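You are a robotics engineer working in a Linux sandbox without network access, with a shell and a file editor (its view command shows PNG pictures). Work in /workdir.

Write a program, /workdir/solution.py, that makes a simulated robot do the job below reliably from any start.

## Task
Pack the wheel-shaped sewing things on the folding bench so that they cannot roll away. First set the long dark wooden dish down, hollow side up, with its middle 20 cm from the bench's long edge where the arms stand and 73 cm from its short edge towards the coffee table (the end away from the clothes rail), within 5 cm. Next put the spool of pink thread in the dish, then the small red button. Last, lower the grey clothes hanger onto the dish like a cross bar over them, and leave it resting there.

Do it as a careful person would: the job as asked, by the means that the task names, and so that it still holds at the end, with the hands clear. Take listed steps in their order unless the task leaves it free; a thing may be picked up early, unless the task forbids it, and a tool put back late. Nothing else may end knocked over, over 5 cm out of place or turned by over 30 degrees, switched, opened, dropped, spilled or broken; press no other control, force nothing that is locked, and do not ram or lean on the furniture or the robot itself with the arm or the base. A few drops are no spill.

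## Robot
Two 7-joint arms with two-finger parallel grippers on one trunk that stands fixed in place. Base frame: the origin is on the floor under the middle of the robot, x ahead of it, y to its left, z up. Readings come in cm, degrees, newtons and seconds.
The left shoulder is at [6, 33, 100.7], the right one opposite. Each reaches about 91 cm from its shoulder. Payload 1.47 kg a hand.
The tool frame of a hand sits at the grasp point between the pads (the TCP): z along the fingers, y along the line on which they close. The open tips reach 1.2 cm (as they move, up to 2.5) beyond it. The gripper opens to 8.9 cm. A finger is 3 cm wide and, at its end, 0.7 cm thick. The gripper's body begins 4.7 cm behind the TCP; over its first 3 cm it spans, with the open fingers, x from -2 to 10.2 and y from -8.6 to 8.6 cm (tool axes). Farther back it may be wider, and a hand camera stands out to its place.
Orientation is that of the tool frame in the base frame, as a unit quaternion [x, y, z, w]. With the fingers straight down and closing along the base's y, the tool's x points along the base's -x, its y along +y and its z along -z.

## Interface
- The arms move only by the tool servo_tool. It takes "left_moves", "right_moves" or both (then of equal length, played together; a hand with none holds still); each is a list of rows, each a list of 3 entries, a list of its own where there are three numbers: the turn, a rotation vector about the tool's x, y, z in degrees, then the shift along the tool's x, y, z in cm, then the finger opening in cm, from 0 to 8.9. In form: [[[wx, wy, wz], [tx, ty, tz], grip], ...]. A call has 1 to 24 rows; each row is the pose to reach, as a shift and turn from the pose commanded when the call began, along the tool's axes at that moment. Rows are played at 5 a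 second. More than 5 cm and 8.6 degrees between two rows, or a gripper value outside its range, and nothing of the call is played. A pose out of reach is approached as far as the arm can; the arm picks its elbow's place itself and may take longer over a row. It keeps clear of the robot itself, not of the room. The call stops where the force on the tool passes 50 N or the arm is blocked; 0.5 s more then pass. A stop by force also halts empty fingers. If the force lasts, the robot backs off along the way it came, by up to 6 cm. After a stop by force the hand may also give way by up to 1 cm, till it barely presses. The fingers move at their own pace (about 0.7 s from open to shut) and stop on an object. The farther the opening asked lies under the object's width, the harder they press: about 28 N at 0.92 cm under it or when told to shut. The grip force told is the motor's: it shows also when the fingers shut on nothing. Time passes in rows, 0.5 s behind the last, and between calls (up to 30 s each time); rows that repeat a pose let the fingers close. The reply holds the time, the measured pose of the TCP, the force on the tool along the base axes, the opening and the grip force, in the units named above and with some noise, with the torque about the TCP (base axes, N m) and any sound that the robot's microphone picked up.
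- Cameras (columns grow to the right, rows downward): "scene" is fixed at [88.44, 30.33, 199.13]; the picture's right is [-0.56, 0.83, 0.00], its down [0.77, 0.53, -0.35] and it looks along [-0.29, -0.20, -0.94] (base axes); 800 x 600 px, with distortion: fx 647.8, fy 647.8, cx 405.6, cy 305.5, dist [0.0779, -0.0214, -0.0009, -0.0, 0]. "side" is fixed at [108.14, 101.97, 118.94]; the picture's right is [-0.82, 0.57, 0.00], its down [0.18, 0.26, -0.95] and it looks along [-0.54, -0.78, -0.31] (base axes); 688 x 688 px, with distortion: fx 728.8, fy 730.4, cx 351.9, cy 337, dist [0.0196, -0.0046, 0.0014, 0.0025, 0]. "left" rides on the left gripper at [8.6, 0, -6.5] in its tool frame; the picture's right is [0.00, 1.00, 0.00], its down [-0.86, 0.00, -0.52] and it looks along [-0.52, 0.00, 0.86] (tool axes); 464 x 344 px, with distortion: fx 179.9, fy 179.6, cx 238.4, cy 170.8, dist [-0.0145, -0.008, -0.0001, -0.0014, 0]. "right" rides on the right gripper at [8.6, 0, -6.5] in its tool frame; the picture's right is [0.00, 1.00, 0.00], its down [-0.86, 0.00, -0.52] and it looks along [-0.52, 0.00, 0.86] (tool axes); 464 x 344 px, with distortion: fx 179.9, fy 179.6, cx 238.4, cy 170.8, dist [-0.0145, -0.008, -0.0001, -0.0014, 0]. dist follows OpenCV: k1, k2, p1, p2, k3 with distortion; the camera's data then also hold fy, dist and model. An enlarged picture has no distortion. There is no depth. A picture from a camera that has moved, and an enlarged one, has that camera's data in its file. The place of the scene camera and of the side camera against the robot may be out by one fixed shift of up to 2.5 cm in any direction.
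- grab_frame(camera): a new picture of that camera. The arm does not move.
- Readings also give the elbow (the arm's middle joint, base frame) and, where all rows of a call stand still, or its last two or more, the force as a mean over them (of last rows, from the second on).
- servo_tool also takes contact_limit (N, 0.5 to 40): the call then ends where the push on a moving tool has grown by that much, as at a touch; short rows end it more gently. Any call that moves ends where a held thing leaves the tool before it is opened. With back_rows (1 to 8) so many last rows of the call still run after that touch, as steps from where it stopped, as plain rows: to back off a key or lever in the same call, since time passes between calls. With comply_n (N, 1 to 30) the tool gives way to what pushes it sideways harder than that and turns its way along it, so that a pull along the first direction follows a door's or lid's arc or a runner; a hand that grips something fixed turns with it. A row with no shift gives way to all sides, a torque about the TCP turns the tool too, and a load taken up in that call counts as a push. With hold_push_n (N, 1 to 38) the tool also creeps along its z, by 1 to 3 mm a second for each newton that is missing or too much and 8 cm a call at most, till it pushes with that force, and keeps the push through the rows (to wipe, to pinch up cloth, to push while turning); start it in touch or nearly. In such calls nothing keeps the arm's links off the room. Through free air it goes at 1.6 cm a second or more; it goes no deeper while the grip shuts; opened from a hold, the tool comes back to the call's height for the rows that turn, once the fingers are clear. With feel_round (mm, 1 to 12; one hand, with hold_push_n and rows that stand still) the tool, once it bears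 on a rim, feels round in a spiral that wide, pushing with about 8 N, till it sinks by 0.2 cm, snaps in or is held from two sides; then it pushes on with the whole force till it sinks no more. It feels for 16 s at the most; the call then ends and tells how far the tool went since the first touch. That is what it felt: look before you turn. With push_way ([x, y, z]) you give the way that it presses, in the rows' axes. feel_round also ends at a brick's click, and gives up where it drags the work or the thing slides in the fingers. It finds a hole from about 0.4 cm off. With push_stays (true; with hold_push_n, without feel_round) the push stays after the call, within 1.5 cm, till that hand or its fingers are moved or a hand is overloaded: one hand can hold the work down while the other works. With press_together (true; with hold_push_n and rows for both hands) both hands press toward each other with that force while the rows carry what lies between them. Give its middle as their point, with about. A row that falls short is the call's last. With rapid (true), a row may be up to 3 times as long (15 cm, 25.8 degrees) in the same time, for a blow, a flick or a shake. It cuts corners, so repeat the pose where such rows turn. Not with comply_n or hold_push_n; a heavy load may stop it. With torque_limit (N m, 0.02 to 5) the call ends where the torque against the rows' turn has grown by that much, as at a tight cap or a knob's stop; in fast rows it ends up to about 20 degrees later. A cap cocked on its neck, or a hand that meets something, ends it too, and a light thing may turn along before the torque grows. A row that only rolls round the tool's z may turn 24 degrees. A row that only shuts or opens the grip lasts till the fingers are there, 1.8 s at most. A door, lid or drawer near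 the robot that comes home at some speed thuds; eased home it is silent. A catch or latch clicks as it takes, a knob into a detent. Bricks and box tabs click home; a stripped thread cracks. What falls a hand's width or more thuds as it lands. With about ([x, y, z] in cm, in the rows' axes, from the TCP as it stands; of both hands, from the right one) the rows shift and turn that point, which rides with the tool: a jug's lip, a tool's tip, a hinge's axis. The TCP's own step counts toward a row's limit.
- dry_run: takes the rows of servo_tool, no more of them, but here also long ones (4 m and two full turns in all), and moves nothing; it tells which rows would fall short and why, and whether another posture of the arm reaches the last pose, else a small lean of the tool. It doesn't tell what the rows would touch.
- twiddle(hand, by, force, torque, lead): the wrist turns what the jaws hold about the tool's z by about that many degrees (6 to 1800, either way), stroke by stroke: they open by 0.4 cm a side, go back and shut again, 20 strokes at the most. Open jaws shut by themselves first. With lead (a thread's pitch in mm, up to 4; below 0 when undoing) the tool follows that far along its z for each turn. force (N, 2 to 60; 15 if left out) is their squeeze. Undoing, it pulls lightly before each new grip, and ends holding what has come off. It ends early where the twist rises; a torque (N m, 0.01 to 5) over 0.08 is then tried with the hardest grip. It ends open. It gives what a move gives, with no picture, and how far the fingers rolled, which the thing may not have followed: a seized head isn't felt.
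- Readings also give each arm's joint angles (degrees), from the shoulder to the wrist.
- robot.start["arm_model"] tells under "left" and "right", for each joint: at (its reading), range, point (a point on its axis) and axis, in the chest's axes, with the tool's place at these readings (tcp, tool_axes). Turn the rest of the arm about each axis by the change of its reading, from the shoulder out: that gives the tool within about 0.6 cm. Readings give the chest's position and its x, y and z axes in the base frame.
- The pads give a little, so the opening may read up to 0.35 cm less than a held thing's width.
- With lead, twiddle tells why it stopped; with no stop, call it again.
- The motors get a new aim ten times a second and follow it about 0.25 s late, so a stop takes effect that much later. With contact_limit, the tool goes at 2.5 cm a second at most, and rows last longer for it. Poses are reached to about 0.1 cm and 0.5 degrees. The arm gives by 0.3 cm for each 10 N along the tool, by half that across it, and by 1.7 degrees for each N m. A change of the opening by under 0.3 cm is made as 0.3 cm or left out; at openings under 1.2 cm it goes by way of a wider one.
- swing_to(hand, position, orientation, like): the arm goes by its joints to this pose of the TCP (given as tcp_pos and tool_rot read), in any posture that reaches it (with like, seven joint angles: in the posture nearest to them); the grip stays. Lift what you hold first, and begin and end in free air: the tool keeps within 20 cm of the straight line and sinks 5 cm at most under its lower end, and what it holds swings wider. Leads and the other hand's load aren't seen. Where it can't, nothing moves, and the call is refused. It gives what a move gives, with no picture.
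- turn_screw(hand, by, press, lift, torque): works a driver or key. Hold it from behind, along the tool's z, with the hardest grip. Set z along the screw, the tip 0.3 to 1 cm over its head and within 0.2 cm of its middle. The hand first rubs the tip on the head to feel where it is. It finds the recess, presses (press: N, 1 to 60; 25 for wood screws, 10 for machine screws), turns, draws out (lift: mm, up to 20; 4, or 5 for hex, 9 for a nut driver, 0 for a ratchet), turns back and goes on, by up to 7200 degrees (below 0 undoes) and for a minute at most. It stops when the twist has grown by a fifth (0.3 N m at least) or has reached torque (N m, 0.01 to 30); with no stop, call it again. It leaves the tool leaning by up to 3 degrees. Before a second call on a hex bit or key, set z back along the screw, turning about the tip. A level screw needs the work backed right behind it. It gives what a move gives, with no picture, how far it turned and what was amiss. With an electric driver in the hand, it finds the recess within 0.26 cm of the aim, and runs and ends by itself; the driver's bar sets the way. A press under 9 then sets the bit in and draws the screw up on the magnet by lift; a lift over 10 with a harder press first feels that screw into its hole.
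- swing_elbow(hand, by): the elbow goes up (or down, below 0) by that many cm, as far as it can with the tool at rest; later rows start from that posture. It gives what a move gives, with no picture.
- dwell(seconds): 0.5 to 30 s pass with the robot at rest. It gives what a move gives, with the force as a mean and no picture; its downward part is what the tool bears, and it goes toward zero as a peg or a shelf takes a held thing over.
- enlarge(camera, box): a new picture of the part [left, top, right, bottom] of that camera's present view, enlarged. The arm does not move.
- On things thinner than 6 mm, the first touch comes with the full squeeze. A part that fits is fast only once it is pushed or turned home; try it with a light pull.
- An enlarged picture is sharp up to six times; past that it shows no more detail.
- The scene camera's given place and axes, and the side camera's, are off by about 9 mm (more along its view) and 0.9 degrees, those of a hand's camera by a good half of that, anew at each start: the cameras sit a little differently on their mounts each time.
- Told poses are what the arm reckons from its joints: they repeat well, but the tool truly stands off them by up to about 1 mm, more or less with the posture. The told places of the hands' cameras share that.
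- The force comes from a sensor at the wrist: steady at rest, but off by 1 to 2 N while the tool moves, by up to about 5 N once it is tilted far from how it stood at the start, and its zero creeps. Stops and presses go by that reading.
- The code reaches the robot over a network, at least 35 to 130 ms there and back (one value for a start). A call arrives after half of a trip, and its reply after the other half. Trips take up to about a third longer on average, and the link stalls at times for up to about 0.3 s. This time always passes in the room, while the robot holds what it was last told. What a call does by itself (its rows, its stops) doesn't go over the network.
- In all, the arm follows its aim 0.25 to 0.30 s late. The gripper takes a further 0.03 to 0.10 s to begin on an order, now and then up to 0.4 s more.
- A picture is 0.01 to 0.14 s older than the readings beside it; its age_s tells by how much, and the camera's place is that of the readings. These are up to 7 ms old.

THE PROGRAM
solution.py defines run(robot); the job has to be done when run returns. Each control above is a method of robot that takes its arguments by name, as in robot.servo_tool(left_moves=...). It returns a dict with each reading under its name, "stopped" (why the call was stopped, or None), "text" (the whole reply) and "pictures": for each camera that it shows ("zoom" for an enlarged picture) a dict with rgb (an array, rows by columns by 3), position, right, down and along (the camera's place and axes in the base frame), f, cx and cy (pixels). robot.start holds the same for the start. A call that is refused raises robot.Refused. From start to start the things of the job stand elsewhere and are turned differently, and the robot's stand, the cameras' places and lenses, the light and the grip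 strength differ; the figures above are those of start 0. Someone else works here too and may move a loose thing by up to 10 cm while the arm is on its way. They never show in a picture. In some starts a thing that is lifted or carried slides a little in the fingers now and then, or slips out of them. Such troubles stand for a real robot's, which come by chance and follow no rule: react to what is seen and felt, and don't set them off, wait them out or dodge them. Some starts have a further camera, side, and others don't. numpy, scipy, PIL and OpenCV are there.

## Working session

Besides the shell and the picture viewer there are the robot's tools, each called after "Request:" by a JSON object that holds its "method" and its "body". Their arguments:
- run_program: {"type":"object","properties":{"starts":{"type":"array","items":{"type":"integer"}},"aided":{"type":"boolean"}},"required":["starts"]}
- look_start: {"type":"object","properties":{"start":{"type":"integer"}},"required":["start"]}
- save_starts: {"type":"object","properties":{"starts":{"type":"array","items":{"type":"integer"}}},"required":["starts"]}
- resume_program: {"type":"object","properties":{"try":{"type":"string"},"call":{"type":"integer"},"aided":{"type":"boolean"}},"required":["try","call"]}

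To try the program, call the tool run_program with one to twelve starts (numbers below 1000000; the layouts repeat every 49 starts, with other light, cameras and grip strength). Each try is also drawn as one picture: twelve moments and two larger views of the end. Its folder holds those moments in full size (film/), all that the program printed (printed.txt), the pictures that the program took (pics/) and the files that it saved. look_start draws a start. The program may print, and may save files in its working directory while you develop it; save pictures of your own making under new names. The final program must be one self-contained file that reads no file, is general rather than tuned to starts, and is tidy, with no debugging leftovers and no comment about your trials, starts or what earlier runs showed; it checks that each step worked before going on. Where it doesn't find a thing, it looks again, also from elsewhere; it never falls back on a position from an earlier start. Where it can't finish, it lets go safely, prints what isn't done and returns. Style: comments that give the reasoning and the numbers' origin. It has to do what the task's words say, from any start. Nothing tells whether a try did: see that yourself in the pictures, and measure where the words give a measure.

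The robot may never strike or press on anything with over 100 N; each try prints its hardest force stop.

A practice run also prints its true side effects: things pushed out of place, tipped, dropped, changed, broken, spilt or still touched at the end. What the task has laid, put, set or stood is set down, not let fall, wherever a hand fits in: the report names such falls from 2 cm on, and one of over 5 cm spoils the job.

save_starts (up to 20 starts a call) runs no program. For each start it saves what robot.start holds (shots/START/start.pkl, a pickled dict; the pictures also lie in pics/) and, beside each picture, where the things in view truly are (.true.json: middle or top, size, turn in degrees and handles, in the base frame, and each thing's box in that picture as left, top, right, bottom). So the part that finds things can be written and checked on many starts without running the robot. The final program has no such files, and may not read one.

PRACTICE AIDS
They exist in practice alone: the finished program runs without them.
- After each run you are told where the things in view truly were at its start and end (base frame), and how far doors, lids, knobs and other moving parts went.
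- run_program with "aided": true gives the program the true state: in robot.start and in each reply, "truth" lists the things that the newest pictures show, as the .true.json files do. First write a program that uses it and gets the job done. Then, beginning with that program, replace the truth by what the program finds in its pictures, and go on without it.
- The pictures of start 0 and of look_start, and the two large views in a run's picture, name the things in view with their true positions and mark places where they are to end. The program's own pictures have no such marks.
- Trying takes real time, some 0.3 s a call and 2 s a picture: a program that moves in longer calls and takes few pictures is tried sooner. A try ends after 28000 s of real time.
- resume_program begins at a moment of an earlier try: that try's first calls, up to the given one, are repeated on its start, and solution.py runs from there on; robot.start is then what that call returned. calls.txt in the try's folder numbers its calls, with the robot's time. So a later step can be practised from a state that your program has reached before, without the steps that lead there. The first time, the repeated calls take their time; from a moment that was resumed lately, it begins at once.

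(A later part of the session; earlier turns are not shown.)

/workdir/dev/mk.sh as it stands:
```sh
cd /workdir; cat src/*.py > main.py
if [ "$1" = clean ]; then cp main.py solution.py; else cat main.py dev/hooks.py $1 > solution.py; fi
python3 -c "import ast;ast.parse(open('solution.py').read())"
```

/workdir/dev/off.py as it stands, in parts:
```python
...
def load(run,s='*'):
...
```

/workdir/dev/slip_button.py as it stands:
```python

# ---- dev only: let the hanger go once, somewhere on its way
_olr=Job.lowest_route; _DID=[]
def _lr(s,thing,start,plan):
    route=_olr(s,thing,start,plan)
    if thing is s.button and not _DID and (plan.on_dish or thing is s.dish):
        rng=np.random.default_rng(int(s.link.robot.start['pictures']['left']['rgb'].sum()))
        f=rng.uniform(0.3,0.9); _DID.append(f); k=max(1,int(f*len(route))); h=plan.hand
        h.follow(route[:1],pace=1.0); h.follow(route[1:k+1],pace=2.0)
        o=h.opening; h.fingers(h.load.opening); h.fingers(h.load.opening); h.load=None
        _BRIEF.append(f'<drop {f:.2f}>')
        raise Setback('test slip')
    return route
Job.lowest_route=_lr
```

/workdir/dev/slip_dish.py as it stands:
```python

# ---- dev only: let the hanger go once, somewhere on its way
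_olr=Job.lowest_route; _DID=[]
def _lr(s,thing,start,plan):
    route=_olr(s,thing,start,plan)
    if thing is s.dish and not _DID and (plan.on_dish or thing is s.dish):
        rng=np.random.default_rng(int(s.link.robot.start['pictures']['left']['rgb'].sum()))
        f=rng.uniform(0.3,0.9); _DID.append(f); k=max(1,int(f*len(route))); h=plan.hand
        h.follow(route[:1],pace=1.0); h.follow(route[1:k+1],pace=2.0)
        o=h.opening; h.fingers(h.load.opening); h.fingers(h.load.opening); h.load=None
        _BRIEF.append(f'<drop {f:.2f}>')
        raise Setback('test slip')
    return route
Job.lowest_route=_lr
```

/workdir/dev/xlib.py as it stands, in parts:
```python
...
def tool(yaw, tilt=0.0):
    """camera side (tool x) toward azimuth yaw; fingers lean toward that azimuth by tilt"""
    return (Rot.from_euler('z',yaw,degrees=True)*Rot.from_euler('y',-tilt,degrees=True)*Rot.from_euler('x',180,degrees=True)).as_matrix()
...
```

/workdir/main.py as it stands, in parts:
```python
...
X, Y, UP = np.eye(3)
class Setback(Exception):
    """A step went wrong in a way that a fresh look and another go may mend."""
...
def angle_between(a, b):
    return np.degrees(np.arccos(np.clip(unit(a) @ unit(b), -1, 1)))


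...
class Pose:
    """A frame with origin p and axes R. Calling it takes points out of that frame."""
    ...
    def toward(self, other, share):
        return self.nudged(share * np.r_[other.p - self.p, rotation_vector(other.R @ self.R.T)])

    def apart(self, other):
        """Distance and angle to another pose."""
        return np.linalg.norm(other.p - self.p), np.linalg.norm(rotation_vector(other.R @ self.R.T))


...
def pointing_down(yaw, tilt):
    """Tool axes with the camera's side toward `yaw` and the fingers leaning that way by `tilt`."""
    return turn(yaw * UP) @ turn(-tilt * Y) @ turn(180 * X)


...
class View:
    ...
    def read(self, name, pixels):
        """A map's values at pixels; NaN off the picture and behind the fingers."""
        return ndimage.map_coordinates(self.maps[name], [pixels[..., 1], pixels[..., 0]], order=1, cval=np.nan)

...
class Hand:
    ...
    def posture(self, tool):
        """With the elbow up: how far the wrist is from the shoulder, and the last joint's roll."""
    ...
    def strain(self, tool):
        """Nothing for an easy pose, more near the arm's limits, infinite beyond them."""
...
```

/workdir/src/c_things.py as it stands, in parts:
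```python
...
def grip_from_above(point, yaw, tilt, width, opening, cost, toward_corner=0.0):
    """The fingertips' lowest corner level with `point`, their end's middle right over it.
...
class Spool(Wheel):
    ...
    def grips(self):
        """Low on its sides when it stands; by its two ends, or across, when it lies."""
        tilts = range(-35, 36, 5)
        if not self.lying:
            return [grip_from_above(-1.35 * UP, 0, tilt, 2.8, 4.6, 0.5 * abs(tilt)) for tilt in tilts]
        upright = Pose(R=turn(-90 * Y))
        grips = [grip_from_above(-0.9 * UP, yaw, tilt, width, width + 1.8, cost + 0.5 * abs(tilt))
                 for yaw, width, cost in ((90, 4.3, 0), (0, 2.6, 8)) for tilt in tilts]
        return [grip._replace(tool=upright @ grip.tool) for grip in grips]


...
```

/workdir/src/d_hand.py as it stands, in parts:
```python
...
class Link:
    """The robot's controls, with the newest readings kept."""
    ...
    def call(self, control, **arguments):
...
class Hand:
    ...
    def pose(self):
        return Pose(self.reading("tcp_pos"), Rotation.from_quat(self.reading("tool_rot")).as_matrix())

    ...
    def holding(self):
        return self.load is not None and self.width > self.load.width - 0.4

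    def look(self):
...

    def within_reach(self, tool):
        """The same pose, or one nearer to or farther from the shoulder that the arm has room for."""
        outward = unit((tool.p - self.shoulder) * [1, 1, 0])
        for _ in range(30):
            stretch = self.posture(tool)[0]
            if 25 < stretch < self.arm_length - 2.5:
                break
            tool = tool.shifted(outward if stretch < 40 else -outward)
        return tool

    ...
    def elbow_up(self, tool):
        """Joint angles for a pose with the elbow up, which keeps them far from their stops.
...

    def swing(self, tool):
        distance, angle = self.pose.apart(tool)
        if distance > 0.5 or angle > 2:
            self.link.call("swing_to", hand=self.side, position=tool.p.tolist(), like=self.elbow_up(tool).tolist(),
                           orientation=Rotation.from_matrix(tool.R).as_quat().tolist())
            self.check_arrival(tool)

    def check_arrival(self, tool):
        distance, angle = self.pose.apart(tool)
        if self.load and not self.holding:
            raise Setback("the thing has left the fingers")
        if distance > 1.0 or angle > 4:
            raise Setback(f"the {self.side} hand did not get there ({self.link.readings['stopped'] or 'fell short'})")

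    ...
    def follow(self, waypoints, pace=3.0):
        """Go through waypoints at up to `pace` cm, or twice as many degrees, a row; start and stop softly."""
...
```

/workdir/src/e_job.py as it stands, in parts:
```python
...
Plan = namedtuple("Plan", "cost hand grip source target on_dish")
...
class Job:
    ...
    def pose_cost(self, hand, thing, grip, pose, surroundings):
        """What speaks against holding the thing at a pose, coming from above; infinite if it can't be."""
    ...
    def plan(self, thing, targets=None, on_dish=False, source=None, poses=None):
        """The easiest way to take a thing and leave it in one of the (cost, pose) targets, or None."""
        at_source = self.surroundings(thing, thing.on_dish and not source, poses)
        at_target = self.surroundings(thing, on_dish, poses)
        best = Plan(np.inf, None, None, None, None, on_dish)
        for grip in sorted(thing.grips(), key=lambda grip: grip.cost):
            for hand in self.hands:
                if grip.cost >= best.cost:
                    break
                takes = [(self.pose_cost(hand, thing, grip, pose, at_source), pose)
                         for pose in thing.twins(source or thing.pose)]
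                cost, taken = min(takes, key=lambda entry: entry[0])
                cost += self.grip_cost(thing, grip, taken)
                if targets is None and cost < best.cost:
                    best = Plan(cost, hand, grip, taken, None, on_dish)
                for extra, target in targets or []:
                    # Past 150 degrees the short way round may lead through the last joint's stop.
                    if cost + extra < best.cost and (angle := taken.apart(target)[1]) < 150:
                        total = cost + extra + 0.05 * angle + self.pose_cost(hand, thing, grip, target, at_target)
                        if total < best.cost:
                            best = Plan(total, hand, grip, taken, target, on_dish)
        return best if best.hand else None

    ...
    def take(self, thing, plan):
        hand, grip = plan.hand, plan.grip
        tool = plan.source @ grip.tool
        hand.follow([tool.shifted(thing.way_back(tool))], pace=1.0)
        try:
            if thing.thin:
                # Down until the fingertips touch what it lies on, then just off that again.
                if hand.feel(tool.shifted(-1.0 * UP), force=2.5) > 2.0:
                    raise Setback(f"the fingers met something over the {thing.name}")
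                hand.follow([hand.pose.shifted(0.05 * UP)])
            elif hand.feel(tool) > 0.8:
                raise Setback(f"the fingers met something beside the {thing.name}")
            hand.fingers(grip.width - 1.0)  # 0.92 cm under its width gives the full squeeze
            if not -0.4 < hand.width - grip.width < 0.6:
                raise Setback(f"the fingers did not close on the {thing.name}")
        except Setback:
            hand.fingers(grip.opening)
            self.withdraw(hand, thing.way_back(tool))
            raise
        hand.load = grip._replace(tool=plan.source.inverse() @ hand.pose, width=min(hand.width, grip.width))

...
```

Request:
{"method": "run_program", "body": {"starts": [147,148,149,150,151,152,153,154,155,156,157,158], "aided": true}}

```text
start 147: the program ran to its end; ended at 334 s after 175 calls; force stops 0; side effects: none; picture: runs/025_start147/film.png
truly, at the start (base frame, cm): wooden dish middle [65.6, 50.9, 80.6], turned -90.0 degrees; front of the bench top [65.0, 0.0, 76.0], turned -90.0 degrees; thread spool middle [69.3, 10.6, 78.1], turned 26.0 degrees; button middle [63.0, 8.0, 76.2], turned 135.0 degrees; clothes hanger middle [59.2, -40.0, 76.4], turned -90.0 degrees
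truly, at the end (base frame, cm): wooden dish middle [72.1, 7.5, 80.6], turned -93.0 degrees; front of the bench top [65.0, 0.0, 76.0], turned -90.0 degrees; thread spool middle [72.1, 8.0, 79.4], turned 0.0 degrees; button middle [71.7, 4.2, 78.6], turned 87.0 degrees; clothes hanger middle [72.4, 10.8, 81.3], turned 177.0 degrees
s b D S <drop 0.63> [test slip] S B H => Done

start 148: the program ran to its end; ended at 259 s after 143 calls; force stops 0; side effects: none; picture: runs/025_start148/film.png
truly, at the start (base frame, cm): wooden dish middle [56.6, 35.8, 80.6], turned -111.0 degrees; front of the bench top [60.0, 5.0, 76.0], turned -90.0 degrees; thread spool middle [57.1, 9.7, 78.1], turned 44.0 degrees; button middle [57.1, 2.9, 76.2], turned -138.0 degrees; clothes hanger middle [54.2, -35.0, 76.4], turned -90.0 degrees
truly, at the end (base frame, cm): wooden dish middle [67.4, 11.8, 80.6], turned -89.0 degrees; front of the bench top [60.0, 5.0, 76.0], turned -90.0 degrees; thread spool middle [68.9, 11.7, 79.7], turned 52.0 degrees; button middle [67.3, 9.3, 78.5], turned 141.0 degrees; clothes hanger middle [67.4, 14.4, 81.2], turned -179.0 degrees; guest towel middle [83.5, -40.8, 76.8], its own corners [[79.7, -22.8, 76.5], [75.8, -51.7, 76.3], [87.1, -58.4, 76.3], [91.3, -29.8, 77.7]], 41% lying open
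s [the spool has been moved] s D S <drop 0.85> [test slip] B H => Done

start 149: the program ran to its end; ended at 232 s after 123 calls; force stops 0; side effects: none; picture: runs/025_start149/film.png
truly, at the start (base frame, cm): wooden dish middle [56.0, 42.8, 80.6], turned -106.0 degrees; front of the bench top [60.0, -5.0, 76.0], turned -90.0 degrees; thread spool middle [57.4, -4.2, 78.1], turned -44.0 degrees; button middle [50.6, 5.9, 76.2], turned -32.0 degrees; clothes hanger middle [54.2, -45.0, 76.4], turned -90.0 degrees
truly, at the end (base frame, cm): wooden dish middle [68.3, 1.8, 80.6], turned -86.0 degrees; front of the bench top [60.0, -5.0, 76.0], turned -90.0 degrees; thread spool middle [69.8, 2.0, 79.7], turned -76.0 degrees; button middle [69.4, 0.2, 78.4], turned -8.0 degrees; clothes hanger middle [68.2, 4.5, 81.2], turned -176.0 degrees
D S [the spool has been moved] S <drop 0.78> [test slip] B H => Done

start 150: the program ran to its end; ended at 252 s after 132 calls; force stops 0; side effects: none; picture: runs/025_start150/film.png
truly, at the start (base frame, cm): wooden dish middle [63.5, 36.2, 80.6], turned -97.0 degrees; front of the bench top [60.0, 5.0, 76.0], turned -90.0 degrees; thread spool middle [53.0, 5.1, 78.1], turned 121.0 degrees; button middle [66.3, 4.3, 76.2], turned 173.0 degrees; clothes hanger middle [54.2, -35.0, 76.4], turned -90.0 degrees
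truly, at the end (base frame, cm): wooden dish middle [67.8, 12.7, 80.6], turned -88.0 degrees; front of the bench top [60.0, 5.0, 76.0], turned -90.0 degrees; thread spool middle [69.2, 12.9, 79.7], turned 136.0 degrees; button middle [68.9, 10.6, 78.4], turned -91.0 degrees; clothes hanger middle [67.7, 15.8, 81.2], turned -177.0 degrees; guest towel middle [83.5, -40.8, 76.8], its own corners [[79.7, -22.8, 76.5], [75.8, -51.6, 76.3], [87.1, -58.3, 76.3], [91.3, -29.8, 77.7]], 41% lying open
b D S <drop 0.79> [test slip] B H => Done

start 151: the program ran to its end; ended at 362 s after 181 calls; force stops 0; side effects: none; picture: runs/025_start151/film.png
truly, at the start (base frame, cm): wooden dish middle [62.3, 22.8, 80.6], turned 95.0 degrees; front of the bench top [65.0, 0.0, 76.0], turned -90.0 degrees; thread spool middle [69.8, -2.8, 78.1], turned 62.0 degrees; button middle [64.7, -5.1, 76.2], turned -167.0 degrees; clothes hanger middle [59.2, -40.0, 76.4], turned -90.0 degrees
truly, at the end (base frame, cm): wooden dish middle [72.5, 6.8, 80.6], turned 93.0 degrees; front of the bench top [65.0, 0.0, 76.0], turned -90.0 degrees; thread spool middle [73.9, 6.6, 79.7], turned 41.0 degrees; button middle [73.5, 5.9, 78.3], turned 101.0 degrees; clothes hanger middle [72.4, 9.2, 81.2], turned -178.0 degrees
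s [the spool is no longer where it was] s b D S <drop 0.79> [test slip] B [the thing has left the fingers] B H => Done

start 152: the program ran to its end; ended at 310 s after 169 calls; force stops 0; side effects: none; picture: runs/025_start152/film.png
truly, at the start (base frame, cm): wooden dish middle [66.9, 28.9, 80.6], turned 106.0 degrees; front of the bench top [65.0, 0.0, 76.0], turned -90.0 degrees; thread spool middle [60.9, 3.1, 78.1], turned -160.0 degrees; button middle [55.2, 2.6, 76.2], turned -8.0 degrees; clothes hanger middle [59.2, -40.0, 76.4], turned -90.0 degrees
truly, at the end (base frame, cm): wooden dish middle [72.4, 7.3, 80.6], turned 90.0 degrees; front of the bench top [65.0, 0.0, 76.0], turned -90.0 degrees; thread spool middle [72.4, 7.1, 80.3], turned 168.0 degrees; button middle [72.5, 4.3, 78.5], turned -16.0 degrees; clothes hanger middle [72.4, 10.2, 81.2], turned 179.0 degrees
s D S <drop 0.33> [test slip] S B [the fingers did not close on the button] B H => Done

start 153: the program ran to its end; ended at 371 s after 194 calls; force stops 0; side effects: none; picture: runs/025_start153/film.png
truly, at the start (base frame, cm): wooden dish middle [67.2, 53.9, 80.6], turned 95.0 degrees; front of the bench top [65.0, 0.0, 76.0], turned -90.0 degrees; thread spool middle [65.6, 7.6, 78.1], turned -129.0 degrees; button middle [62.0, 2.4, 76.2], turned 87.0 degrees; clothes hanger middle [59.2, -40.0, 76.4], turned -90.0 degrees
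truly, at the end (base frame, cm): wooden dish middle [73.3, 7.6, 80.6], turned 95.0 degrees; front of the bench top [65.0, 0.0, 76.0], turned -90.0 degrees; thread spool middle [73.3, 7.5, 80.3], turned -151.0 degrees; button middle [73.6, 4.8, 78.5], turned 150.0 degrees; clothes hanger middle [73.1, 10.5, 81.2], turned -175.0 degrees
s [the spool is no longer where it was] s D S [the spool has been moved] S <drop 0.47> [test slip] S B [the thing has left the fingers] B H => Done

start 154: the program ran to its end; ended at 301 s after 153 calls; force stops 0; side effects: none; picture: runs/025_start154/film.png
truly, at the start (base frame, cm): wooden dish middle [75.0, 24.3, 80.6], turned -90.0 degrees; front of the bench top [70.0, 5.0, 76.0], turned -90.0 degrees; thread spool middle [78.6, -5.9, 78.1], turned 134.0 degrees; button middle [60.0, -1.9, 76.2], turned -52.0 degrees; clothes hanger middle [64.2, -35.0, 76.4], turned -90.0 degrees
truly, at the end (base frame, cm): wooden dish middle [77.0, 12.5, 80.6], turned -91.0 degrees; front of the bench top [70.0, 5.0, 76.0], turned -90.0 degrees; thread spool middle [77.0, 11.8, 79.4], turned -176.0 degrees; button middle [77.0, 8.4, 78.6], turned -63.0 degrees; clothes hanger middle [77.0, 14.7, 81.1], turned 179.0 degrees
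s D S <drop 0.73> [test slip] S B H => Done

start 155: the program ran to its end; ended at 310 s after 164 calls; force stops 0; side effects: none; picture: runs/025_start155/film.png
truly, at the start (base frame, cm): wooden dish middle [60.3, 36.4, 80.6], turned 104.0 degrees; front of the bench top [60.0, 0.0, 76.0], turned -90.0 degrees; thread spool middle [67.2, -5.5, 78.1], turned -101.0 degrees; button middle [49.4, 10.0, 76.2], turned 16.0 degrees; clothes hanger middle [54.2, -40.0, 76.4], turned -90.0 degrees
truly, at the end (base frame, cm): wooden dish middle [67.4, 6.9, 80.6], turned 91.0 degrees; front of the bench top [60.0, 0.0, 76.0], turned -90.0 degrees; thread spool middle [67.4, 6.8, 80.3], turned -121.0 degrees; button middle [67.3, 4.0, 78.5], turned -38.0 degrees; clothes hanger middle [67.4, 9.4, 81.2], turned -179.0 degrees
s [the spool has been moved] s D S <drop 0.35> [test slip] S B H => Done

start 156: the program ran to its end; ended at 240 s after 130 calls; force stops 0; side effects: none; picture: runs/025_start156/film.png
truly, at the start (base frame, cm): wooden dish middle [66.7, 30.1, 80.6], turned -99.0 degrees; front of the bench top [60.0, -5.0, 76.0], turned -90.0 degrees; thread spool middle [59.8, -8.4, 78.1], turned 137.0 degrees; button middle [53.0, 19.9, 76.2], turned -90.0 degrees; clothes hanger middle [54.2, -45.0, 76.4], turned -90.0 degrees
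truly, at the end (base frame, cm): wooden dish middle [67.5, 2.3, 80.6], turned -89.0 degrees; front of the bench top [60.0, -5.0, 76.0], turned -90.0 degrees; thread spool middle [67.5, 3.1, 79.4], turned 165.0 degrees; button middle [68.4, -2.4, 78.7], turned -115.0 degrees; clothes hanger middle [67.5, 5.8, 81.3], turned -179.0 degrees
s D S <drop 0.82> [test slip] B H => Done

start 157: the program ran to its end; ended at 356 s after 189 calls; force stops 0; side effects: none; picture: runs/025_start157/film.png
truly, at the start (base frame, cm): wooden dish middle [69.9, 45.3, 80.6], turned 85.0 degrees; front of the bench top [65.0, -5.0, 76.0], turned -90.0 degrees; thread spool middle [64.6, 5.3, 78.1], turned -139.0 degrees; button middle [58.0, 22.1, 76.2], turned -90.0 degrees; clothes hanger middle [59.2, -45.0, 76.4], turned -90.0 degrees
truly, at the end (base frame, cm): wooden dish middle [72.1, 3.2, 80.6], turned 88.0 degrees; front of the bench top [65.0, -5.0, 76.0], turned -90.0 degrees; thread spool middle [72.1, 5.1, 79.4], turned -2.0 degrees; button middle [72.1, -0.7, 78.6], turned -77.0 degrees; clothes hanger middle [72.1, 7.7, 81.4], turned 177.0 degrees
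s D [the thing has left the fingers] b D S <drop 0.75> [test slip] B [the fingers did not close on the button] B H => Done

start 158: the program ran to its end; ended at 424 s after 231 calls; force stops 0; side effects: none; picture: runs/025_start158/film.png
truly, at the start (base frame, cm): wooden dish middle [59.0, 41.2, 80.6], turned 73.0 degrees; front of the bench top [60.0, -5.0, 76.0], turned -90.0 degrees; thread spool middle [57.3, -7.4, 78.1], turned -92.0 degrees; button middle [71.0, -1.1, 76.2], turned -120.0 degrees; clothes hanger middle [54.2, -45.0, 76.4], turned -90.0 degrees
truly, at the end (base frame, cm): wooden dish middle [67.6, 2.6, 80.6], turned 93.0 degrees; front of the bench top [60.0, -5.0, 76.0], turned -90.0 degrees; thread spool middle [67.6, 2.5, 79.4], turned -176.0 degrees; button middle [67.5, -0.8, 78.6], turned -12.0 degrees; clothes hanger middle [67.6, 4.9, 81.2], turned -175.0 degrees
b D S <drop 0.59> [test slip] S [the spool has been moved] S [the fingers did not close on the spool] S [the fingers did not close on the spool] S [the fingers did not close on the spool] S [the thing has left the fingers] [the left hand did not get there (fell short)] [the left hand did not get there (fell short)] S B H => Done
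```

```bash
cd /workdir && f=runs/025_start158/log.txt; n=$(grep -n "test slip" $f | head -1 | cut -d: -f1); tail -n +$n $f | grep -v -E 'pic (left|right)|tilt 22 |snap|  (button|hanger) \[|FOUND|swing|96\.[0-9]*\] yaw' | sed -e 's/stopped in row \([0-9]*\) (.* hand): the force on the tool.*/TOUCH@\1/' -e 's/ q\[[^]]*\]//' | awk '/  dish/{if(d++)next}1' | head -62 | cut -c1-175
```

```text
Looking again: test slip.
   #75 t147.3 servo right [58.49, 2.43, 90.32] yaw 19 tilt 5 F[0.6, 0.3, 0.4] w4.6 
  dish [67.35, 2.94, 76.13] yaw 93.7 | err [-0.15, 0.34] z 80.6 yaw 94.0 tilt 0
  spool [61.04, -10.47, 77.53] yaw -166.2 LYING sc 1.78 | err [-0.16, 0.43] z 77.4 yaw -72.0 tilt 90
PLAN (0.1s) spool right cost 43 from [60.23, -10.67, 79.43] yaw 14 tilt 20 to [67.4, 2.11, 81.58] yaw 94 tilt 20 on True
   #85 t164.0 servo right [60.24, -10.75, 85.51] yaw 14 tilt 20 F[1.1, 0.3, 0.5] w4.44 
Looking again: the spool has been moved.
   #87 t166.1 servo right [60.2, -10.75, 90.61] yaw 14 tilt 20 F[0.5, 0.0, 0.6] w4.44 
  spool [61.04, -10.49, 77.53] yaw -166.0 LYING sc 1.78 | err [-0.16, 0.41] z 77.4 yaw -72.0 tilt 90
PLAN (0.1s) spool right cost 62 from [60.23, -10.69, 79.43] yaw 14 tilt 20 to [67.43, 2.08, 81.58] yaw 94 tilt 20 on True
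   #97 t181.2 servo right [60.18, -10.71, 85.62] yaw 14 tilt 20 F[1.1, 0.2, 0.1] w4.4 
  CHECK spool [61.4, -10.7, 77.53] yaw 20.3 LYING sc 0.53 | err [0.2, 0.2] z 77.4 yaw -72.0 tilt 90
   #99 t183.3 servo right [60.6, -11.01, 85.39] yaw 21 tilt 20 F[0.6, -0.2, 0.4] w4.4 
   #100 t187.9 servo right [60.62, -11.01, 79.45] yaw 20 tilt 20 F[0.5, -0.2, 0.3] w4.4 
   #101 t189.8 servo right [60.6, -11.01, 79.5] yaw 20 tilt 20 F[0.2, -0.2, 1.2] w2.0 
   #102 t191.0 servo right [60.6, -11.01, 79.4] yaw 20 tilt 20 F[0.7, -0.1, 0.3] w4.36 
   #103 t193.2 servo right [60.65, -11.05, 85.43] yaw 20 tilt 20 F[0.6, 0.3, -0.2] w4.36 
Looking again: the fingers did not close on the spool.
  spool [61.17, -10.6, 77.53] yaw 17.9 LYING sc 1.72 | err [-0.03, 0.4] z 77.4 yaw -70.0 tilt 90
PLAN (0.1s) spool left cost 76 from [60.37, -10.86, 79.43] yaw -162 tilt 20 to [67.3, 3.77, 81.58] yaw 94 tilt 20 on True
   #113 t209.8 servo left [60.45, -10.82, 85.36] yaw -162 tilt 20 F[-0.1, -0.1, 0.0] w4.4 
  CHECK spool [61.47, -11.04, 77.53] yaw 19.8 LYING sc 0.56 | err [0.27, -0.04] z 77.4 yaw -70.0 tilt 90
   #115 t211.3 servo left [60.7, -11.33, 85.51] yaw -160 tilt 20 F[0.2, -0.2, -0.4] w4.4 
   #116 t216.1 servo left [60.65, -11.33, 79.41] yaw -160 tilt 20 F[0.5, -0.1, -0.4] w4.4 
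      ~~ thread spool [61.2, -11.0, 77.4] yaw -70.0 tilt 90 -> [61.2, -11.2, 77.5] yaw -68.0 tilt 94
   #117 t218.0 servo left [60.68, -11.33, 79.55] yaw -160 tilt 20 F[-0.1, -0.2, 2.3] w2.0 
      ~~ thread spool [61.2, -11.2, 77.5] yaw -68.0 tilt 94 -> [61.0, -11.0, 77.4] yaw -70.0 tilt 90
   #118 t219.2 servo left [60.67, -11.3, 79.39] yaw -160 tilt 20 F[-0.1, 0.1, -0.6] w4.44 
   #119 t221.4 servo left [60.69, -11.33, 85.45] yaw -160 tilt 20 F[0.1, -0.1, -0.6] w4.44 
Looking again: the fingers did not close on the spool.
  spool [60.86, -10.61, 77.53] yaw 19.6 LYING sc 1.80 | err [-0.14, 0.39] z 77.4 yaw -70.0 tilt 90
PLAN (0.1s) spool right cost 82 from [60.07, -10.89, 79.43] yaw 20 tilt 20 to [67.39, 2.1, 81.58] yaw 94 tilt 20 on True
   #129 t237.2 servo right [60.09, -10.9, 85.48] yaw 20 tilt 20 F[0.5, -0.4, 0.0] w4.4 
  CHECK spool [61.24, -10.85, 77.53] yaw 24.1 LYING sc 0.57 | err [0.24, 0.15] z 77.4 yaw -70.0 tilt 90
   #131 t239.2 servo right [60.46, -11.12, 85.46] yaw 24 tilt 20 F[0.1, -0.6, 0.0] w4.4 
   #132 t244.0 servo right [60.57, -11.22, 79.42] yaw 24 tilt 20 F[0.5, -0.2, -0.1] w4.4 
   #133 t245.9 servo right [60.49, -11.2, 79.53] yaw 24 tilt 20 F[0.3, -0.4, 2.9] w2.0 
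   #134 t247.3 servo right [60.49, -11.19, 79.42] yaw 24 tilt 20 F[0.2, -0.6, 0.4] w4.44 
   #135 t249.5 servo right [60.51, -11.2, 85.41] yaw 24 tilt 20 F[0.2, -0.4, 0.5] w4.44 
Looking again: the fingers did not close on the spool.
  spool [60.87, -10.56, 77.53] yaw 22.4 LYING sc 1.82 | err [-0.13, 0.44] z 77.4 yaw -66.0 tilt 90
PLAN (0.1s) spool left cost 93 from [60.1, -10.88, 79.43] yaw -158 tilt 20 to [67.29, 3.8, 81.58] yaw 94 tilt 20 on True
   #145 t264.5 servo left [60.1, -10.72, 85.34] yaw -158 tilt 20 F[0.1, 0.5, -0.6] w4.4 
  CHECK spool [61.15, -11.01, 77.53] yaw 23.3 LYING sc 0.59 | err [0.15, -0.01] z 77.4 yaw -66.0 tilt 90
   #147 t266.1 servo left [60.37, -11.43, 85.51] yaw -157 tilt 20 F[0.1, 0.0, -0.3] w4.4 
   #148 t270.9 servo left [60.39, -11.31, 79.36] yaw -157 tilt 20 F[0.0, -0.2, -0.1] w4.4 
   #149 t272.3 servo left [60.39, -11.34, 79.4] yaw -156 tilt 20 F[0.0, -0.4, 0.0] w2.48 
   #150 t275.4 servo left [60.42, -11.34, 87.38] yaw -156 tilt 20 F[0.5, 0.1, -0.7] w2.48 held [0.1, 0.21, 2.07] tilt 91 
   #151 t280.6 servo left [65.66, 0.05, 84.22] yaw 123 tilt 21 F[-0.4, -0.2, 0.9] w1.8 held [0.03, -0.04, 2.15] tilt 96 
Looking again: the thing has left the fingers.
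      ~~ thread spool [66.0, -0.6, 82.2] yaw -144.0 tilt 96 -> [65.8, -0.8, 85.2] yaw -144.0 tilt 96
   #152 t282.2 servo left [65.48, -0.18, 87.22] yaw 123 tilt 20 F[-0.4, -0.5, 0.2] w1.76 
While letting go: the left hand did not get there (fell short).
      ~~ thread spool [65.8, -0.8, 85.2] yaw -144.0 tilt 96 -> [65.8, -0.8, 87.9] yaw -144.0 tilt 96
   #153 t283.6 servo left [65.47, -0.18, 89.94] yaw 123 tilt 20 F[0.0, 0.4, 0.4] w1.76 
While letting go: the left hand did not get there (fell short).
      ~~ thread spool [65.8, -0.8, 87.9] yaw -144.0 tilt 96 -> [82.3, 4.6, 77.5] yaw -140.0 tilt 86
   #154 t285.2 servo left [65.47, -0.18, 89.93] yaw 123 tilt 20 F[0.0, 0.4, 0.3] w8.88 
  spool [82.24, 4.93, 77.53] yaw -35.0 LYING sc 1.97 | err [-0.06, 0.33] z 77.5 yaw -139.0 tilt 86
PLAN (0.1s) spool left cost 39 from [81.39, 5.52, 79.47] yaw -35 tilt 25 to [67.34, 4.02, 81.62] yaw -86 tilt 25 on True
   #162 t300.3 servo left [81.42, 5.66, 85.35] yaw -35 tilt 25 F[-0.1, -0.1, 0.0] w4.36 
  CHECK spool [82.48, 4.73, 77.53] yaw -38.9 LYING sc 0.77 | err [0.18, 0.13] z 77.5 yaw -139.0 tilt 86
```

```bash
cd /workdir && grep -E "^   #(149|15[0-5]) " runs/025_start158/log.txt | cut -c1-150; grep -h -E "w(1\.[3-9]|2\.[0-6])[0-9]* q.*held" runs/02[0-5]_start*/log.txt | grep -E "tilt (8|9)[0-9] *(stopped.*)?$" | awk '{for(i=1;i<=NF;i++) if($i ~ /^w[0-9]/) print $i}' | sort | uniq -c | tr '\n' ' '; python3 - <<'E'
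import sys; sys.path.insert(0,'/workdir/dev')
from off import *
job,views=load(25,158); h=job.left
for z in (81.6,84.2,87.2,89.2,92): 
    t=Pose((65.5,-.1,z),pointing_down(123,20)); print(z,np.round(h.posture(t),1),round(h.arm_length,1),h.strain(t))
print(h.model['range'])
E
```

```text
   #149 t272.3 servo left [60.39, -11.34, 79.4] yaw -156 tilt 20 F[0.0, -0.4, 0.0] w2.48 q[44, 52, 0, 71, -24, 52, -98] 
   #150 t275.4 servo left [60.42, -11.34, 87.38] yaw -156 tilt 20 F[0.5, 0.1, -0.7] w2.48 q[43, 47, 2, 68, -23, 60, -101] held [0.1, 0.21, 2.07] tilt 
   #151 t280.6 servo left [65.66, 0.05, 84.22] yaw 123 tilt 21 F[-0.4, -0.2, 0.9] w1.8 q[-24, 88, 94, 86, -90, 74, -176] held [0.03, -0.04, 2.15] tilt
   #152 t282.2 servo left [65.48, -0.18, 87.22] yaw 123 tilt 20 F[-0.4, -0.5, 0.2] w1.76 q[-23, 89, 99, 85, -91, 79, -175] 
   #153 t283.6 servo left [65.47, -0.18, 89.94] yaw 123 tilt 20 F[0.0, 0.4, 0.4] w1.76 q[-22, 88, 103, 84, -91, 82, -175] 
   #154 t285.2 servo left [65.47, -0.18, 89.93] yaw 123 tilt 20 F[0.0, 0.4, 0.3] w8.88 q[-22, 88, 103, 84, -91, 82, -175] 
   #155 t289.4 swing left [54.55, 38.04, 110.76] yaw 0 tilt 22 F[-0.2, -0.2, -0.3] w8.88 q[-8, -15, 1, 117, 4, 56, -8] 
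      2 w1.58       8 w1.6       1 w1.8       1 w1.85       1 w2.48 81.6 [ 68.8 145.5] 64.9 inf
84.2 [ 69.1 145.5] 64.9 inf
87.2 [ 69.5 145.5] 64.9 inf
89.2 [ 69.9 145.5] 64.9 inf
92 [ 70.5 145.5] 64.9 inf
[[-175.0, 175.0], [-116.0, 118.0], [-175.0, 175.0], [-3.0, 181.0], [-175.0, 175.0], [-95.0, 178.0], [-175.0, 175.0]]
```

```bash
cd /workdir && python3 - <<'E'
def sub(p,a,b,n=1):
    s=open(p).read(); assert s.count(a)==n,(p,a,s.count(a)); open(p,'w').write(s.replace(a,b))
def between(p,a,b,new):
    s=open(p).read(); i=s.index(a); j=s.index(b,i); open(p,'w').write(s[:i]+new+s[j:])
c,d,e='src/c_things.py','src/d_hand.py','src/e_job.py'
sub(d,'''        return self.load is not None and self.width > self.load.width - 0.4
''','''        """Empty fingers reach the opening asked; a held thing keeps them wider."""
        return self.load is not None and self.width > self.opening + 0.25
''')
sub(e,"            if not -0.4 < hand.width - grip.width < 0.6:\n","            if not -0.45 < hand.width - grip.width < 0.8:\n")
sub(e,"width=min(hand.width, grip.width))","width=hand.width)")
sub(c,'''        grips = [grip_from_above(-0.9 * UP, yaw, tilt, width, width + 1.8, cost + 0.5 * abs(tilt))
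                 for yaw, width, cost in ((90, 4.3, 0), (0, 2.6, 8)) for tilt in tilts]
''','''        # Across, the pads may fit between the flanges and close on the thinner core.
        grips = [grip_from_above(-0.9 * UP, yaw, tilt, width, opening, cost + 0.5 * abs(tilt))
                 for yaw, width, opening, cost in ((90, 4.3, 6.1, 0), (0, 2.1, 4.4, 8)) for tilt in tilts]
''')
between(e,'''                for extra, target in targets or []:''','''        return best if best.hand''','''                for extra, target in targets or []:
                    if cost + extra < best.cost and hand.can_turn(taken @ grip.tool, target @ grip.tool):
                        total = cost + extra + 0.05 * taken.apart(target)[1]
                        total += self.pose_cost(hand, thing, grip, target, at_target)
                        if total < best.cost:
                            best = Plan(total, hand, grip, taken, target, on_dish)
''')
sub(d,'''    def within_reach(self, tool):''','''    def can_turn(self, start, end):
        """Near half a turn, of the tool or of the last joint, the short way may lead through that joint's stop."""
        return max(start.apart(end)[1], abs(self.posture(end)[1] - self.posture(start)[1])) < 150

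    def within_reach(self, tool):''')
E
sh dev/mk.sh dev/slip_button.py;  awk 'length>120{print FILENAME":"FNR": "length}' src/*.py; time python3 dev/sim.py 0 7 20 24 33
```

```text
0 X65 sl:1,t0/0,l1 bl:3,t0/0,l1 Dl:12,t60/60,l4 Sl:9,t5/5,l6 Bl:42,t0/10,l7 Hr:20,t0/0,l13
7 X70 sr:11,t20/20,l1 Dl:13,t60/60,l4 Sl:15,t25/25,l6 Br:37,t0/30,l8 Hr:29,t0/0,l13,SL0.8
20 X65 sr:6,t10/10,l1 Dl:14,t60/60,l4 Sl:11,t20/20,l6 Br:36,t0/20,l8 Hr:20,t0/0,l13
24 X70 br:36,t10/10,l1 Dr:35,t60/60,l4 Sl:11,t20/20,l7 Br:41,t0/20,l7 Hr:54,t20/20,l13,SL0.7
33 X70 sr:8,t10/10,l1 br:76,t20/20,l2 Dl:18,t60/60,l4 Sl:11,t20/20,l6 Bl:52,t0/30,l7 Hr:54,t20/20,l13,SL1.0
real	0m16.928s
user	0m17.075s
sys	0m0.048s
```

Request:
{"method": "run_program", "body": {"starts": [159,160,161,162,163,164,165,166,167,168,169,171], "aided": true}}

```text
start 159: the program ran to its end; ended at 282 s after 151 calls; force stops 0; side effects: none; picture: runs/026_start159/film.png
truly, at the start (base frame, cm): wooden dish middle [61.3, 44.7, 80.6], turned -94.0 degrees; front of the bench top [65.0, 0.0, 76.0], turned -90.0 degrees; thread spool middle [70.4, -2.9, 78.1], turned -89.0 degrees; button middle [72.4, 6.9, 76.2], turned -84.0 degrees; clothes hanger middle [59.2, -40.0, 76.4], turned -90.0 degrees
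truly, at the end (base frame, cm): wooden dish middle [72.3, 8.5, 80.6], turned -94.0 degrees; front of the bench top [65.0, 0.0, 76.0], turned -90.0 degrees; thread spool middle [72.4, 8.5, 80.3], turned -107.0 degrees; button middle [72.0, 6.2, 78.6], turned 109.0 degrees; clothes hanger middle [72.3, 11.3, 81.2], turned 175.0 degrees
s b D S B <drop 0.75> [test slip] H => Done

start 160: the program ran to its end; ended at 326 s after 170 calls; force stops 0; side effects: none; picture: runs/026_start160/film.png
truly, at the start (base frame, cm): wooden dish middle [75.0, 37.8, 80.6], turned -90.0 degrees; front of the bench top [70.0, 0.0, 76.0], turned -90.0 degrees; thread spool middle [60.8, -3.6, 78.1], turned 145.0 degrees; button middle [74.3, 0.1, 76.2], turned 66.0 degrees; clothes hanger middle [64.2, -40.0, 76.4], turned -90.0 degrees
truly, at the end (base frame, cm): wooden dish middle [77.9, 6.9, 80.6], turned -90.0 degrees; front of the bench top [70.0, 0.0, 76.0], turned -90.0 degrees; thread spool middle [78.0, 6.8, 80.3], turned 146.0 degrees; button middle [78.1, 4.0, 78.5], turned 65.0 degrees; clothes hanger middle [77.7, 10.1, 81.2], turned 179.0 degrees
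b [the fingers did not close on the button] b D [swing_to was refused: it found no way there; nothing moved] S B [the thing has left the fingers] B H => Done

start 161: the program ran to its end; ended at 278 s after 151 calls; force stops 0; side effects: none; picture: runs/026_start161/film.png
truly, at the start (base frame, cm): wooden dish middle [70.2, 28.8, 80.6], turned -81.0 degrees; front of the bench top [65.0, 0.0, 76.0], turned -90.0 degrees; thread spool middle [66.4, -5.5, 78.1], turned -40.0 degrees; button middle [57.4, 4.6, 76.2], turned -97.0 degrees; clothes hanger middle [59.2, -40.0, 76.4], turned -90.0 degrees
truly, at the end (base frame, cm): wooden dish middle [72.5, 6.8, 80.6], turned -92.0 degrees; front of the bench top [65.0, 0.0, 76.0], turned -90.0 degrees; thread spool middle [72.7, 7.1, 80.3], turned -43.0 degrees; button middle [72.0, 4.4, 78.5], turned -161.0 degrees; clothes hanger middle [72.7, 9.6, 81.2], turned 178.0 degrees
s b D S B <drop 0.51> [test slip] H => Done

start 162: the program ran to its end; ended at 243 s after 130 calls; force stops 0; side effects: none; picture: runs/026_start162/film.png
truly, at the start (base frame, cm): wooden dish middle [61.6, 37.8, 80.6], turned -80.0 degrees; front of the bench top [60.0, 0.0, 76.0], turned -90.0 degrees; thread spool middle [61.4, -9.4, 78.1], turned 76.0 degrees; button middle [51.6, -5.1, 76.2], turned 12.0 degrees; clothes hanger middle [54.2, -40.0, 76.4], turned -90.0 degrees
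truly, at the end (base frame, cm): wooden dish middle [66.9, 7.0, 80.6], turned -87.0 degrees; front of the bench top [60.0, 0.0, 76.0], turned -90.0 degrees; thread spool middle [66.9, 7.2, 80.3], turned 63.0 degrees; button middle [66.7, 2.9, 78.6], turned -38.0 degrees; clothes hanger middle [66.8, 9.8, 81.2], turned -176.0 degrees
s D S B <drop 0.73> [test slip] H => Done

start 163: the program ran to its end; ended at 307 s after 154 calls; force stops 0; side effects: none; picture: runs/026_start163/film.png
truly, at the start (base frame, cm): wooden dish middle [69.1, 37.0, 80.6], turned -89.0 degrees; front of the bench top [60.0, 0.0, 76.0], turned -90.0 degrees; thread spool middle [62.6, 10.7, 78.1], turned -140.0 degrees; button middle [53.0, 26.3, 76.2], turned -90.0 degrees; clothes hanger middle [54.2, -40.0, 76.4], turned -90.0 degrees
truly, at the end (base frame, cm): wooden dish middle [67.4, 6.5, 80.6], turned -89.0 degrees; front of the bench top [60.0, 0.0, 76.0], turned -90.0 degrees; thread spool middle [67.5, 6.4, 80.3], turned -85.0 degrees; button middle [67.3, 3.6, 78.5], turned -114.0 degrees; clothes hanger middle [67.5, 9.4, 81.2], turned -179.0 degrees
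s D S B <drop 0.71> [test slip] B H => Done

start 164: the program ran to its end; ended at 288 s after 154 calls; force stops 0; side effects: none; picture: runs/026_start164/film.png
truly, at the start (base frame, cm): wooden dish middle [63.8, 50.4, 80.6], turned -78.0 degrees; front of the bench top [65.0, -5.0, 76.0], turned -90.0 degrees; thread spool middle [63.5, 5.3, 78.1], turned -43.0 degrees; button middle [58.0, 20.2, 76.2], turned -90.0 degrees; clothes hanger middle [59.2, -45.0, 76.4], turned -90.0 degrees
truly, at the end (base frame, cm): wooden dish middle [72.5, 2.1, 80.6], turned -89.0 degrees; front of the bench top [65.0, -5.0, 76.0], turned -90.0 degrees; thread spool middle [72.8, 2.1, 80.2], turned -53.0 degrees; button middle [73.2, -0.5, 78.5], turned -36.0 degrees; clothes hanger middle [72.6, 5.0, 81.2], turned -178.0 degrees
s D S B <drop 0.32> [test slip] B H => Done

start 165: the program ran to its end; ended at 555 s after 286 calls; force stops 0; side effects: none; picture: runs/026_start165/film.png
truly, at the start (base frame, cm): wooden dish middle [60.3, 31.2, 80.6], turned 119.0 degrees; front of the bench top [60.0, 0.0, 76.0], turned -90.0 degrees; thread spool middle [51.0, 3.4, 78.1], turned 91.0 degrees; button middle [52.5, 6.6, 76.2], turned 86.0 degrees; clothes hanger middle [54.2, -40.0, 76.4], turned -90.0 degrees
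truly, at the end (base frame, cm): wooden dish middle [67.4, 6.8, 80.6], turned 94.0 degrees; front of the bench top [60.0, 0.0, 76.0], turned -90.0 degrees; thread spool middle [67.6, 6.7, 80.3], turned 127.0 degrees; button middle [68.6, 3.9, 78.5], turned 144.0 degrees; clothes hanger middle [67.3, 9.7, 81.2], turned -176.0 degrees
s b D S B <drop 0.35> [test slip] s d b D S B H => Done

start 166: the program ran to its end; ended at 514 s after 267 calls; force stops 0; side effects: none; picture: runs/026_start166/film.png
truly, at the start (base frame, cm): wooden dish middle [67.5, 40.3, 80.6], turned -94.0 degrees; front of the bench top [65.0, 5.0, 76.0], turned -90.0 degrees; thread spool middle [57.4, 2.6, 78.1], turned -118.0 degrees; button middle [74.7, 9.3, 76.2], turned -6.0 degrees; clothes hanger middle [59.2, -35.0, 76.4], turned -90.0 degrees
truly, at the end (base frame, cm): wooden dish middle [72.5, 11.4, 80.6], turned -85.0 degrees; front of the bench top [65.0, 5.0, 76.0], turned -90.0 degrees; thread spool middle [72.8, 11.4, 80.2], turned -106.0 degrees; button middle [73.3, 6.6, 78.7], turned 120.0 degrees; clothes hanger middle [72.2, 14.4, 81.2], turned -175.0 degrees
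b D S B <drop 0.76> [test slip] s d b D S B H => Done

start 167: the program ran to its end; ended at 245 s after 130 calls; force stops 0; side effects: none; picture: runs/026_start167/film.png
truly, at the start (base frame, cm): wooden dish middle [69.4, 25.7, 80.6], turned -86.0 degrees; front of the bench top [65.0, 0.0, 76.0], turned -90.0 degrees; thread spool middle [74.4, -10.3, 78.1], turned 137.0 degrees; button middle [60.9, -1.8, 76.2], turned 115.0 degrees; clothes hanger middle [59.2, -40.0, 76.4], turned -90.0 degrees
truly, at the end (base frame, cm): wooden dish middle [72.1, 6.6, 80.6], turned -87.0 degrees; front of the bench top [65.0, 0.0, 76.0], turned -90.0 degrees; thread spool middle [72.1, 6.8, 80.3], turned 139.0 degrees; button middle [72.8, 4.3, 78.5], turned 11.0 degrees; clothes hanger middle [72.0, 9.8, 81.2], turned -177.0 degrees
s D S B <drop 0.83> [test slip] H => Done

start 168: the program ran to its end; ended at 336 s after 174 calls; force stops 0; side effects: none; picture: runs/026_start168/film.png
truly, at the start (base frame, cm): wooden dish middle [70.0, 14.1, 80.6], turned -90.0 degrees; front of the bench top [65.0, 0.0, 76.0], turned -90.0 degrees; thread spool middle [65.4, -10.6, 78.1], turned -54.0 degrees; button middle [59.6, 6.9, 76.2], turned -140.0 degrees; clothes hanger middle [59.2, -40.0, 76.4], turned -90.0 degrees
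truly, at the end (base frame, cm): wooden dish middle [72.3, 6.8, 80.6], turned -86.0 degrees; front of the bench top [65.0, 0.0, 76.0], turned -90.0 degrees; thread spool middle [72.4, 6.7, 80.3], turned -65.0 degrees; button middle [73.4, 4.2, 78.5], turned -8.0 degrees; clothes hanger middle [72.1, 9.9, 81.2], turned -176.0 degrees
s b D S B <drop 0.50> [test slip] B H => Done

start 169: the program ran to its end; ended at 317 s after 168 calls; force stops 0; side effects: none; picture: runs/026_start169/film.png
truly, at the start (base frame, cm): wooden dish middle [62.9, 29.4, 80.6], turned -86.0 degrees; front of the bench top [65.0, 0.0, 76.0], turned -90.0 degrees; thread spool middle [67.9, -2.0, 78.1], turned -85.0 degrees; button middle [57.7, 3.9, 76.2], turned 73.0 degrees; clothes hanger middle [59.2, -40.0, 76.4], turned -90.0 degrees
truly, at the end (base frame, cm): wooden dish middle [72.3, 7.1, 80.6], turned -90.0 degrees; front of the bench top [65.0, 0.0, 76.0], turned -90.0 degrees; thread spool middle [72.4, 6.9, 80.3], turned -86.0 degrees; button middle [72.6, 4.3, 78.5], turned 65.0 degrees; clothes hanger middle [72.4, 10.1, 81.2], turned -180.0 degrees
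s b [the fingers did not close on the button] b D S B <drop 0.74> [test slip] H => Done

start 171: the program ran to its end; ended at 254 s after 131 calls; force stops 0; side effects: none; picture: runs/026_start171/film.png
truly, at the start (base frame, cm): wooden dish middle [68.9, 20.4, 80.6], turned 114.0 degrees; front of the bench top [70.0, -5.0, 76.0], turned -90.0 degrees; thread spool middle [59.7, -11.3, 78.1], turned 174.0 degrees; button middle [76.6, -9.9, 76.2], turned -166.0 degrees; clothes hanger middle [64.2, -45.0, 76.4], turned -90.0 degrees
truly, at the end (base frame, cm): wooden dish middle [78.1, 2.6, 80.6], turned 94.0 degrees; front of the bench top [70.0, -5.0, 76.0], turned -90.0 degrees; thread spool middle [78.1, 2.5, 80.3], turned -168.0 degrees; button middle [79.3, -0.6, 78.5], turned 77.0 degrees; clothes hanger middle [77.9, 5.3, 81.2], turned -176.0 degrees
b D S B <drop 0.69> [test slip] H => Done
```

```bash
cd /workdir && python3 - <<'E'
def between(p,a,b,new):
    s=open(p).read(); i=s.index(a); j=s.index(b,i); open(p,'w').write(s[:i]+new+s[j:])
between('src/d_hand.py','    def swing(self, tool):','    def check_arrival','''    def swing(self, tool):
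        distance, angle = self.pose.apart(tool)
        if distance < 0.5 and angle < 2:
            return
        try:
            self.link.call("swing_to", hand=self.side, position=tool.p.tolist(), like=self.elbow_up(tool).tolist(),
                           orientation=Rotation.from_matrix(tool.R).as_quat().tolist())
        except Setback:
            self.follow([self.pose.toward(tool, 0.25)])  # so that the next go has another posture to start from
            raise
        self.check_arrival(tool)

''')
E
cat dev/slip_dish.py > dev/slip_dish2.py; cat >> dev/slip_dish2.py <<'E'
_oc=Link.call; _REF=[0]
def _c(s,control,**k):
    if control=='swing_to':
        R=Rotation.from_quat(s.readings[k['hand']+'_tool_rot']).as_matrix()
        if angle_between(R[:,2],-UP)>50 and _DID and _REF[0]<2: _REF[0]+=1; raise Setback('test refusal')
    return _oc(s,control,**k)
Link.call=_c
E
sh dev/mk.sh dev/slip_dish2.py
```

```text
(no output)
```

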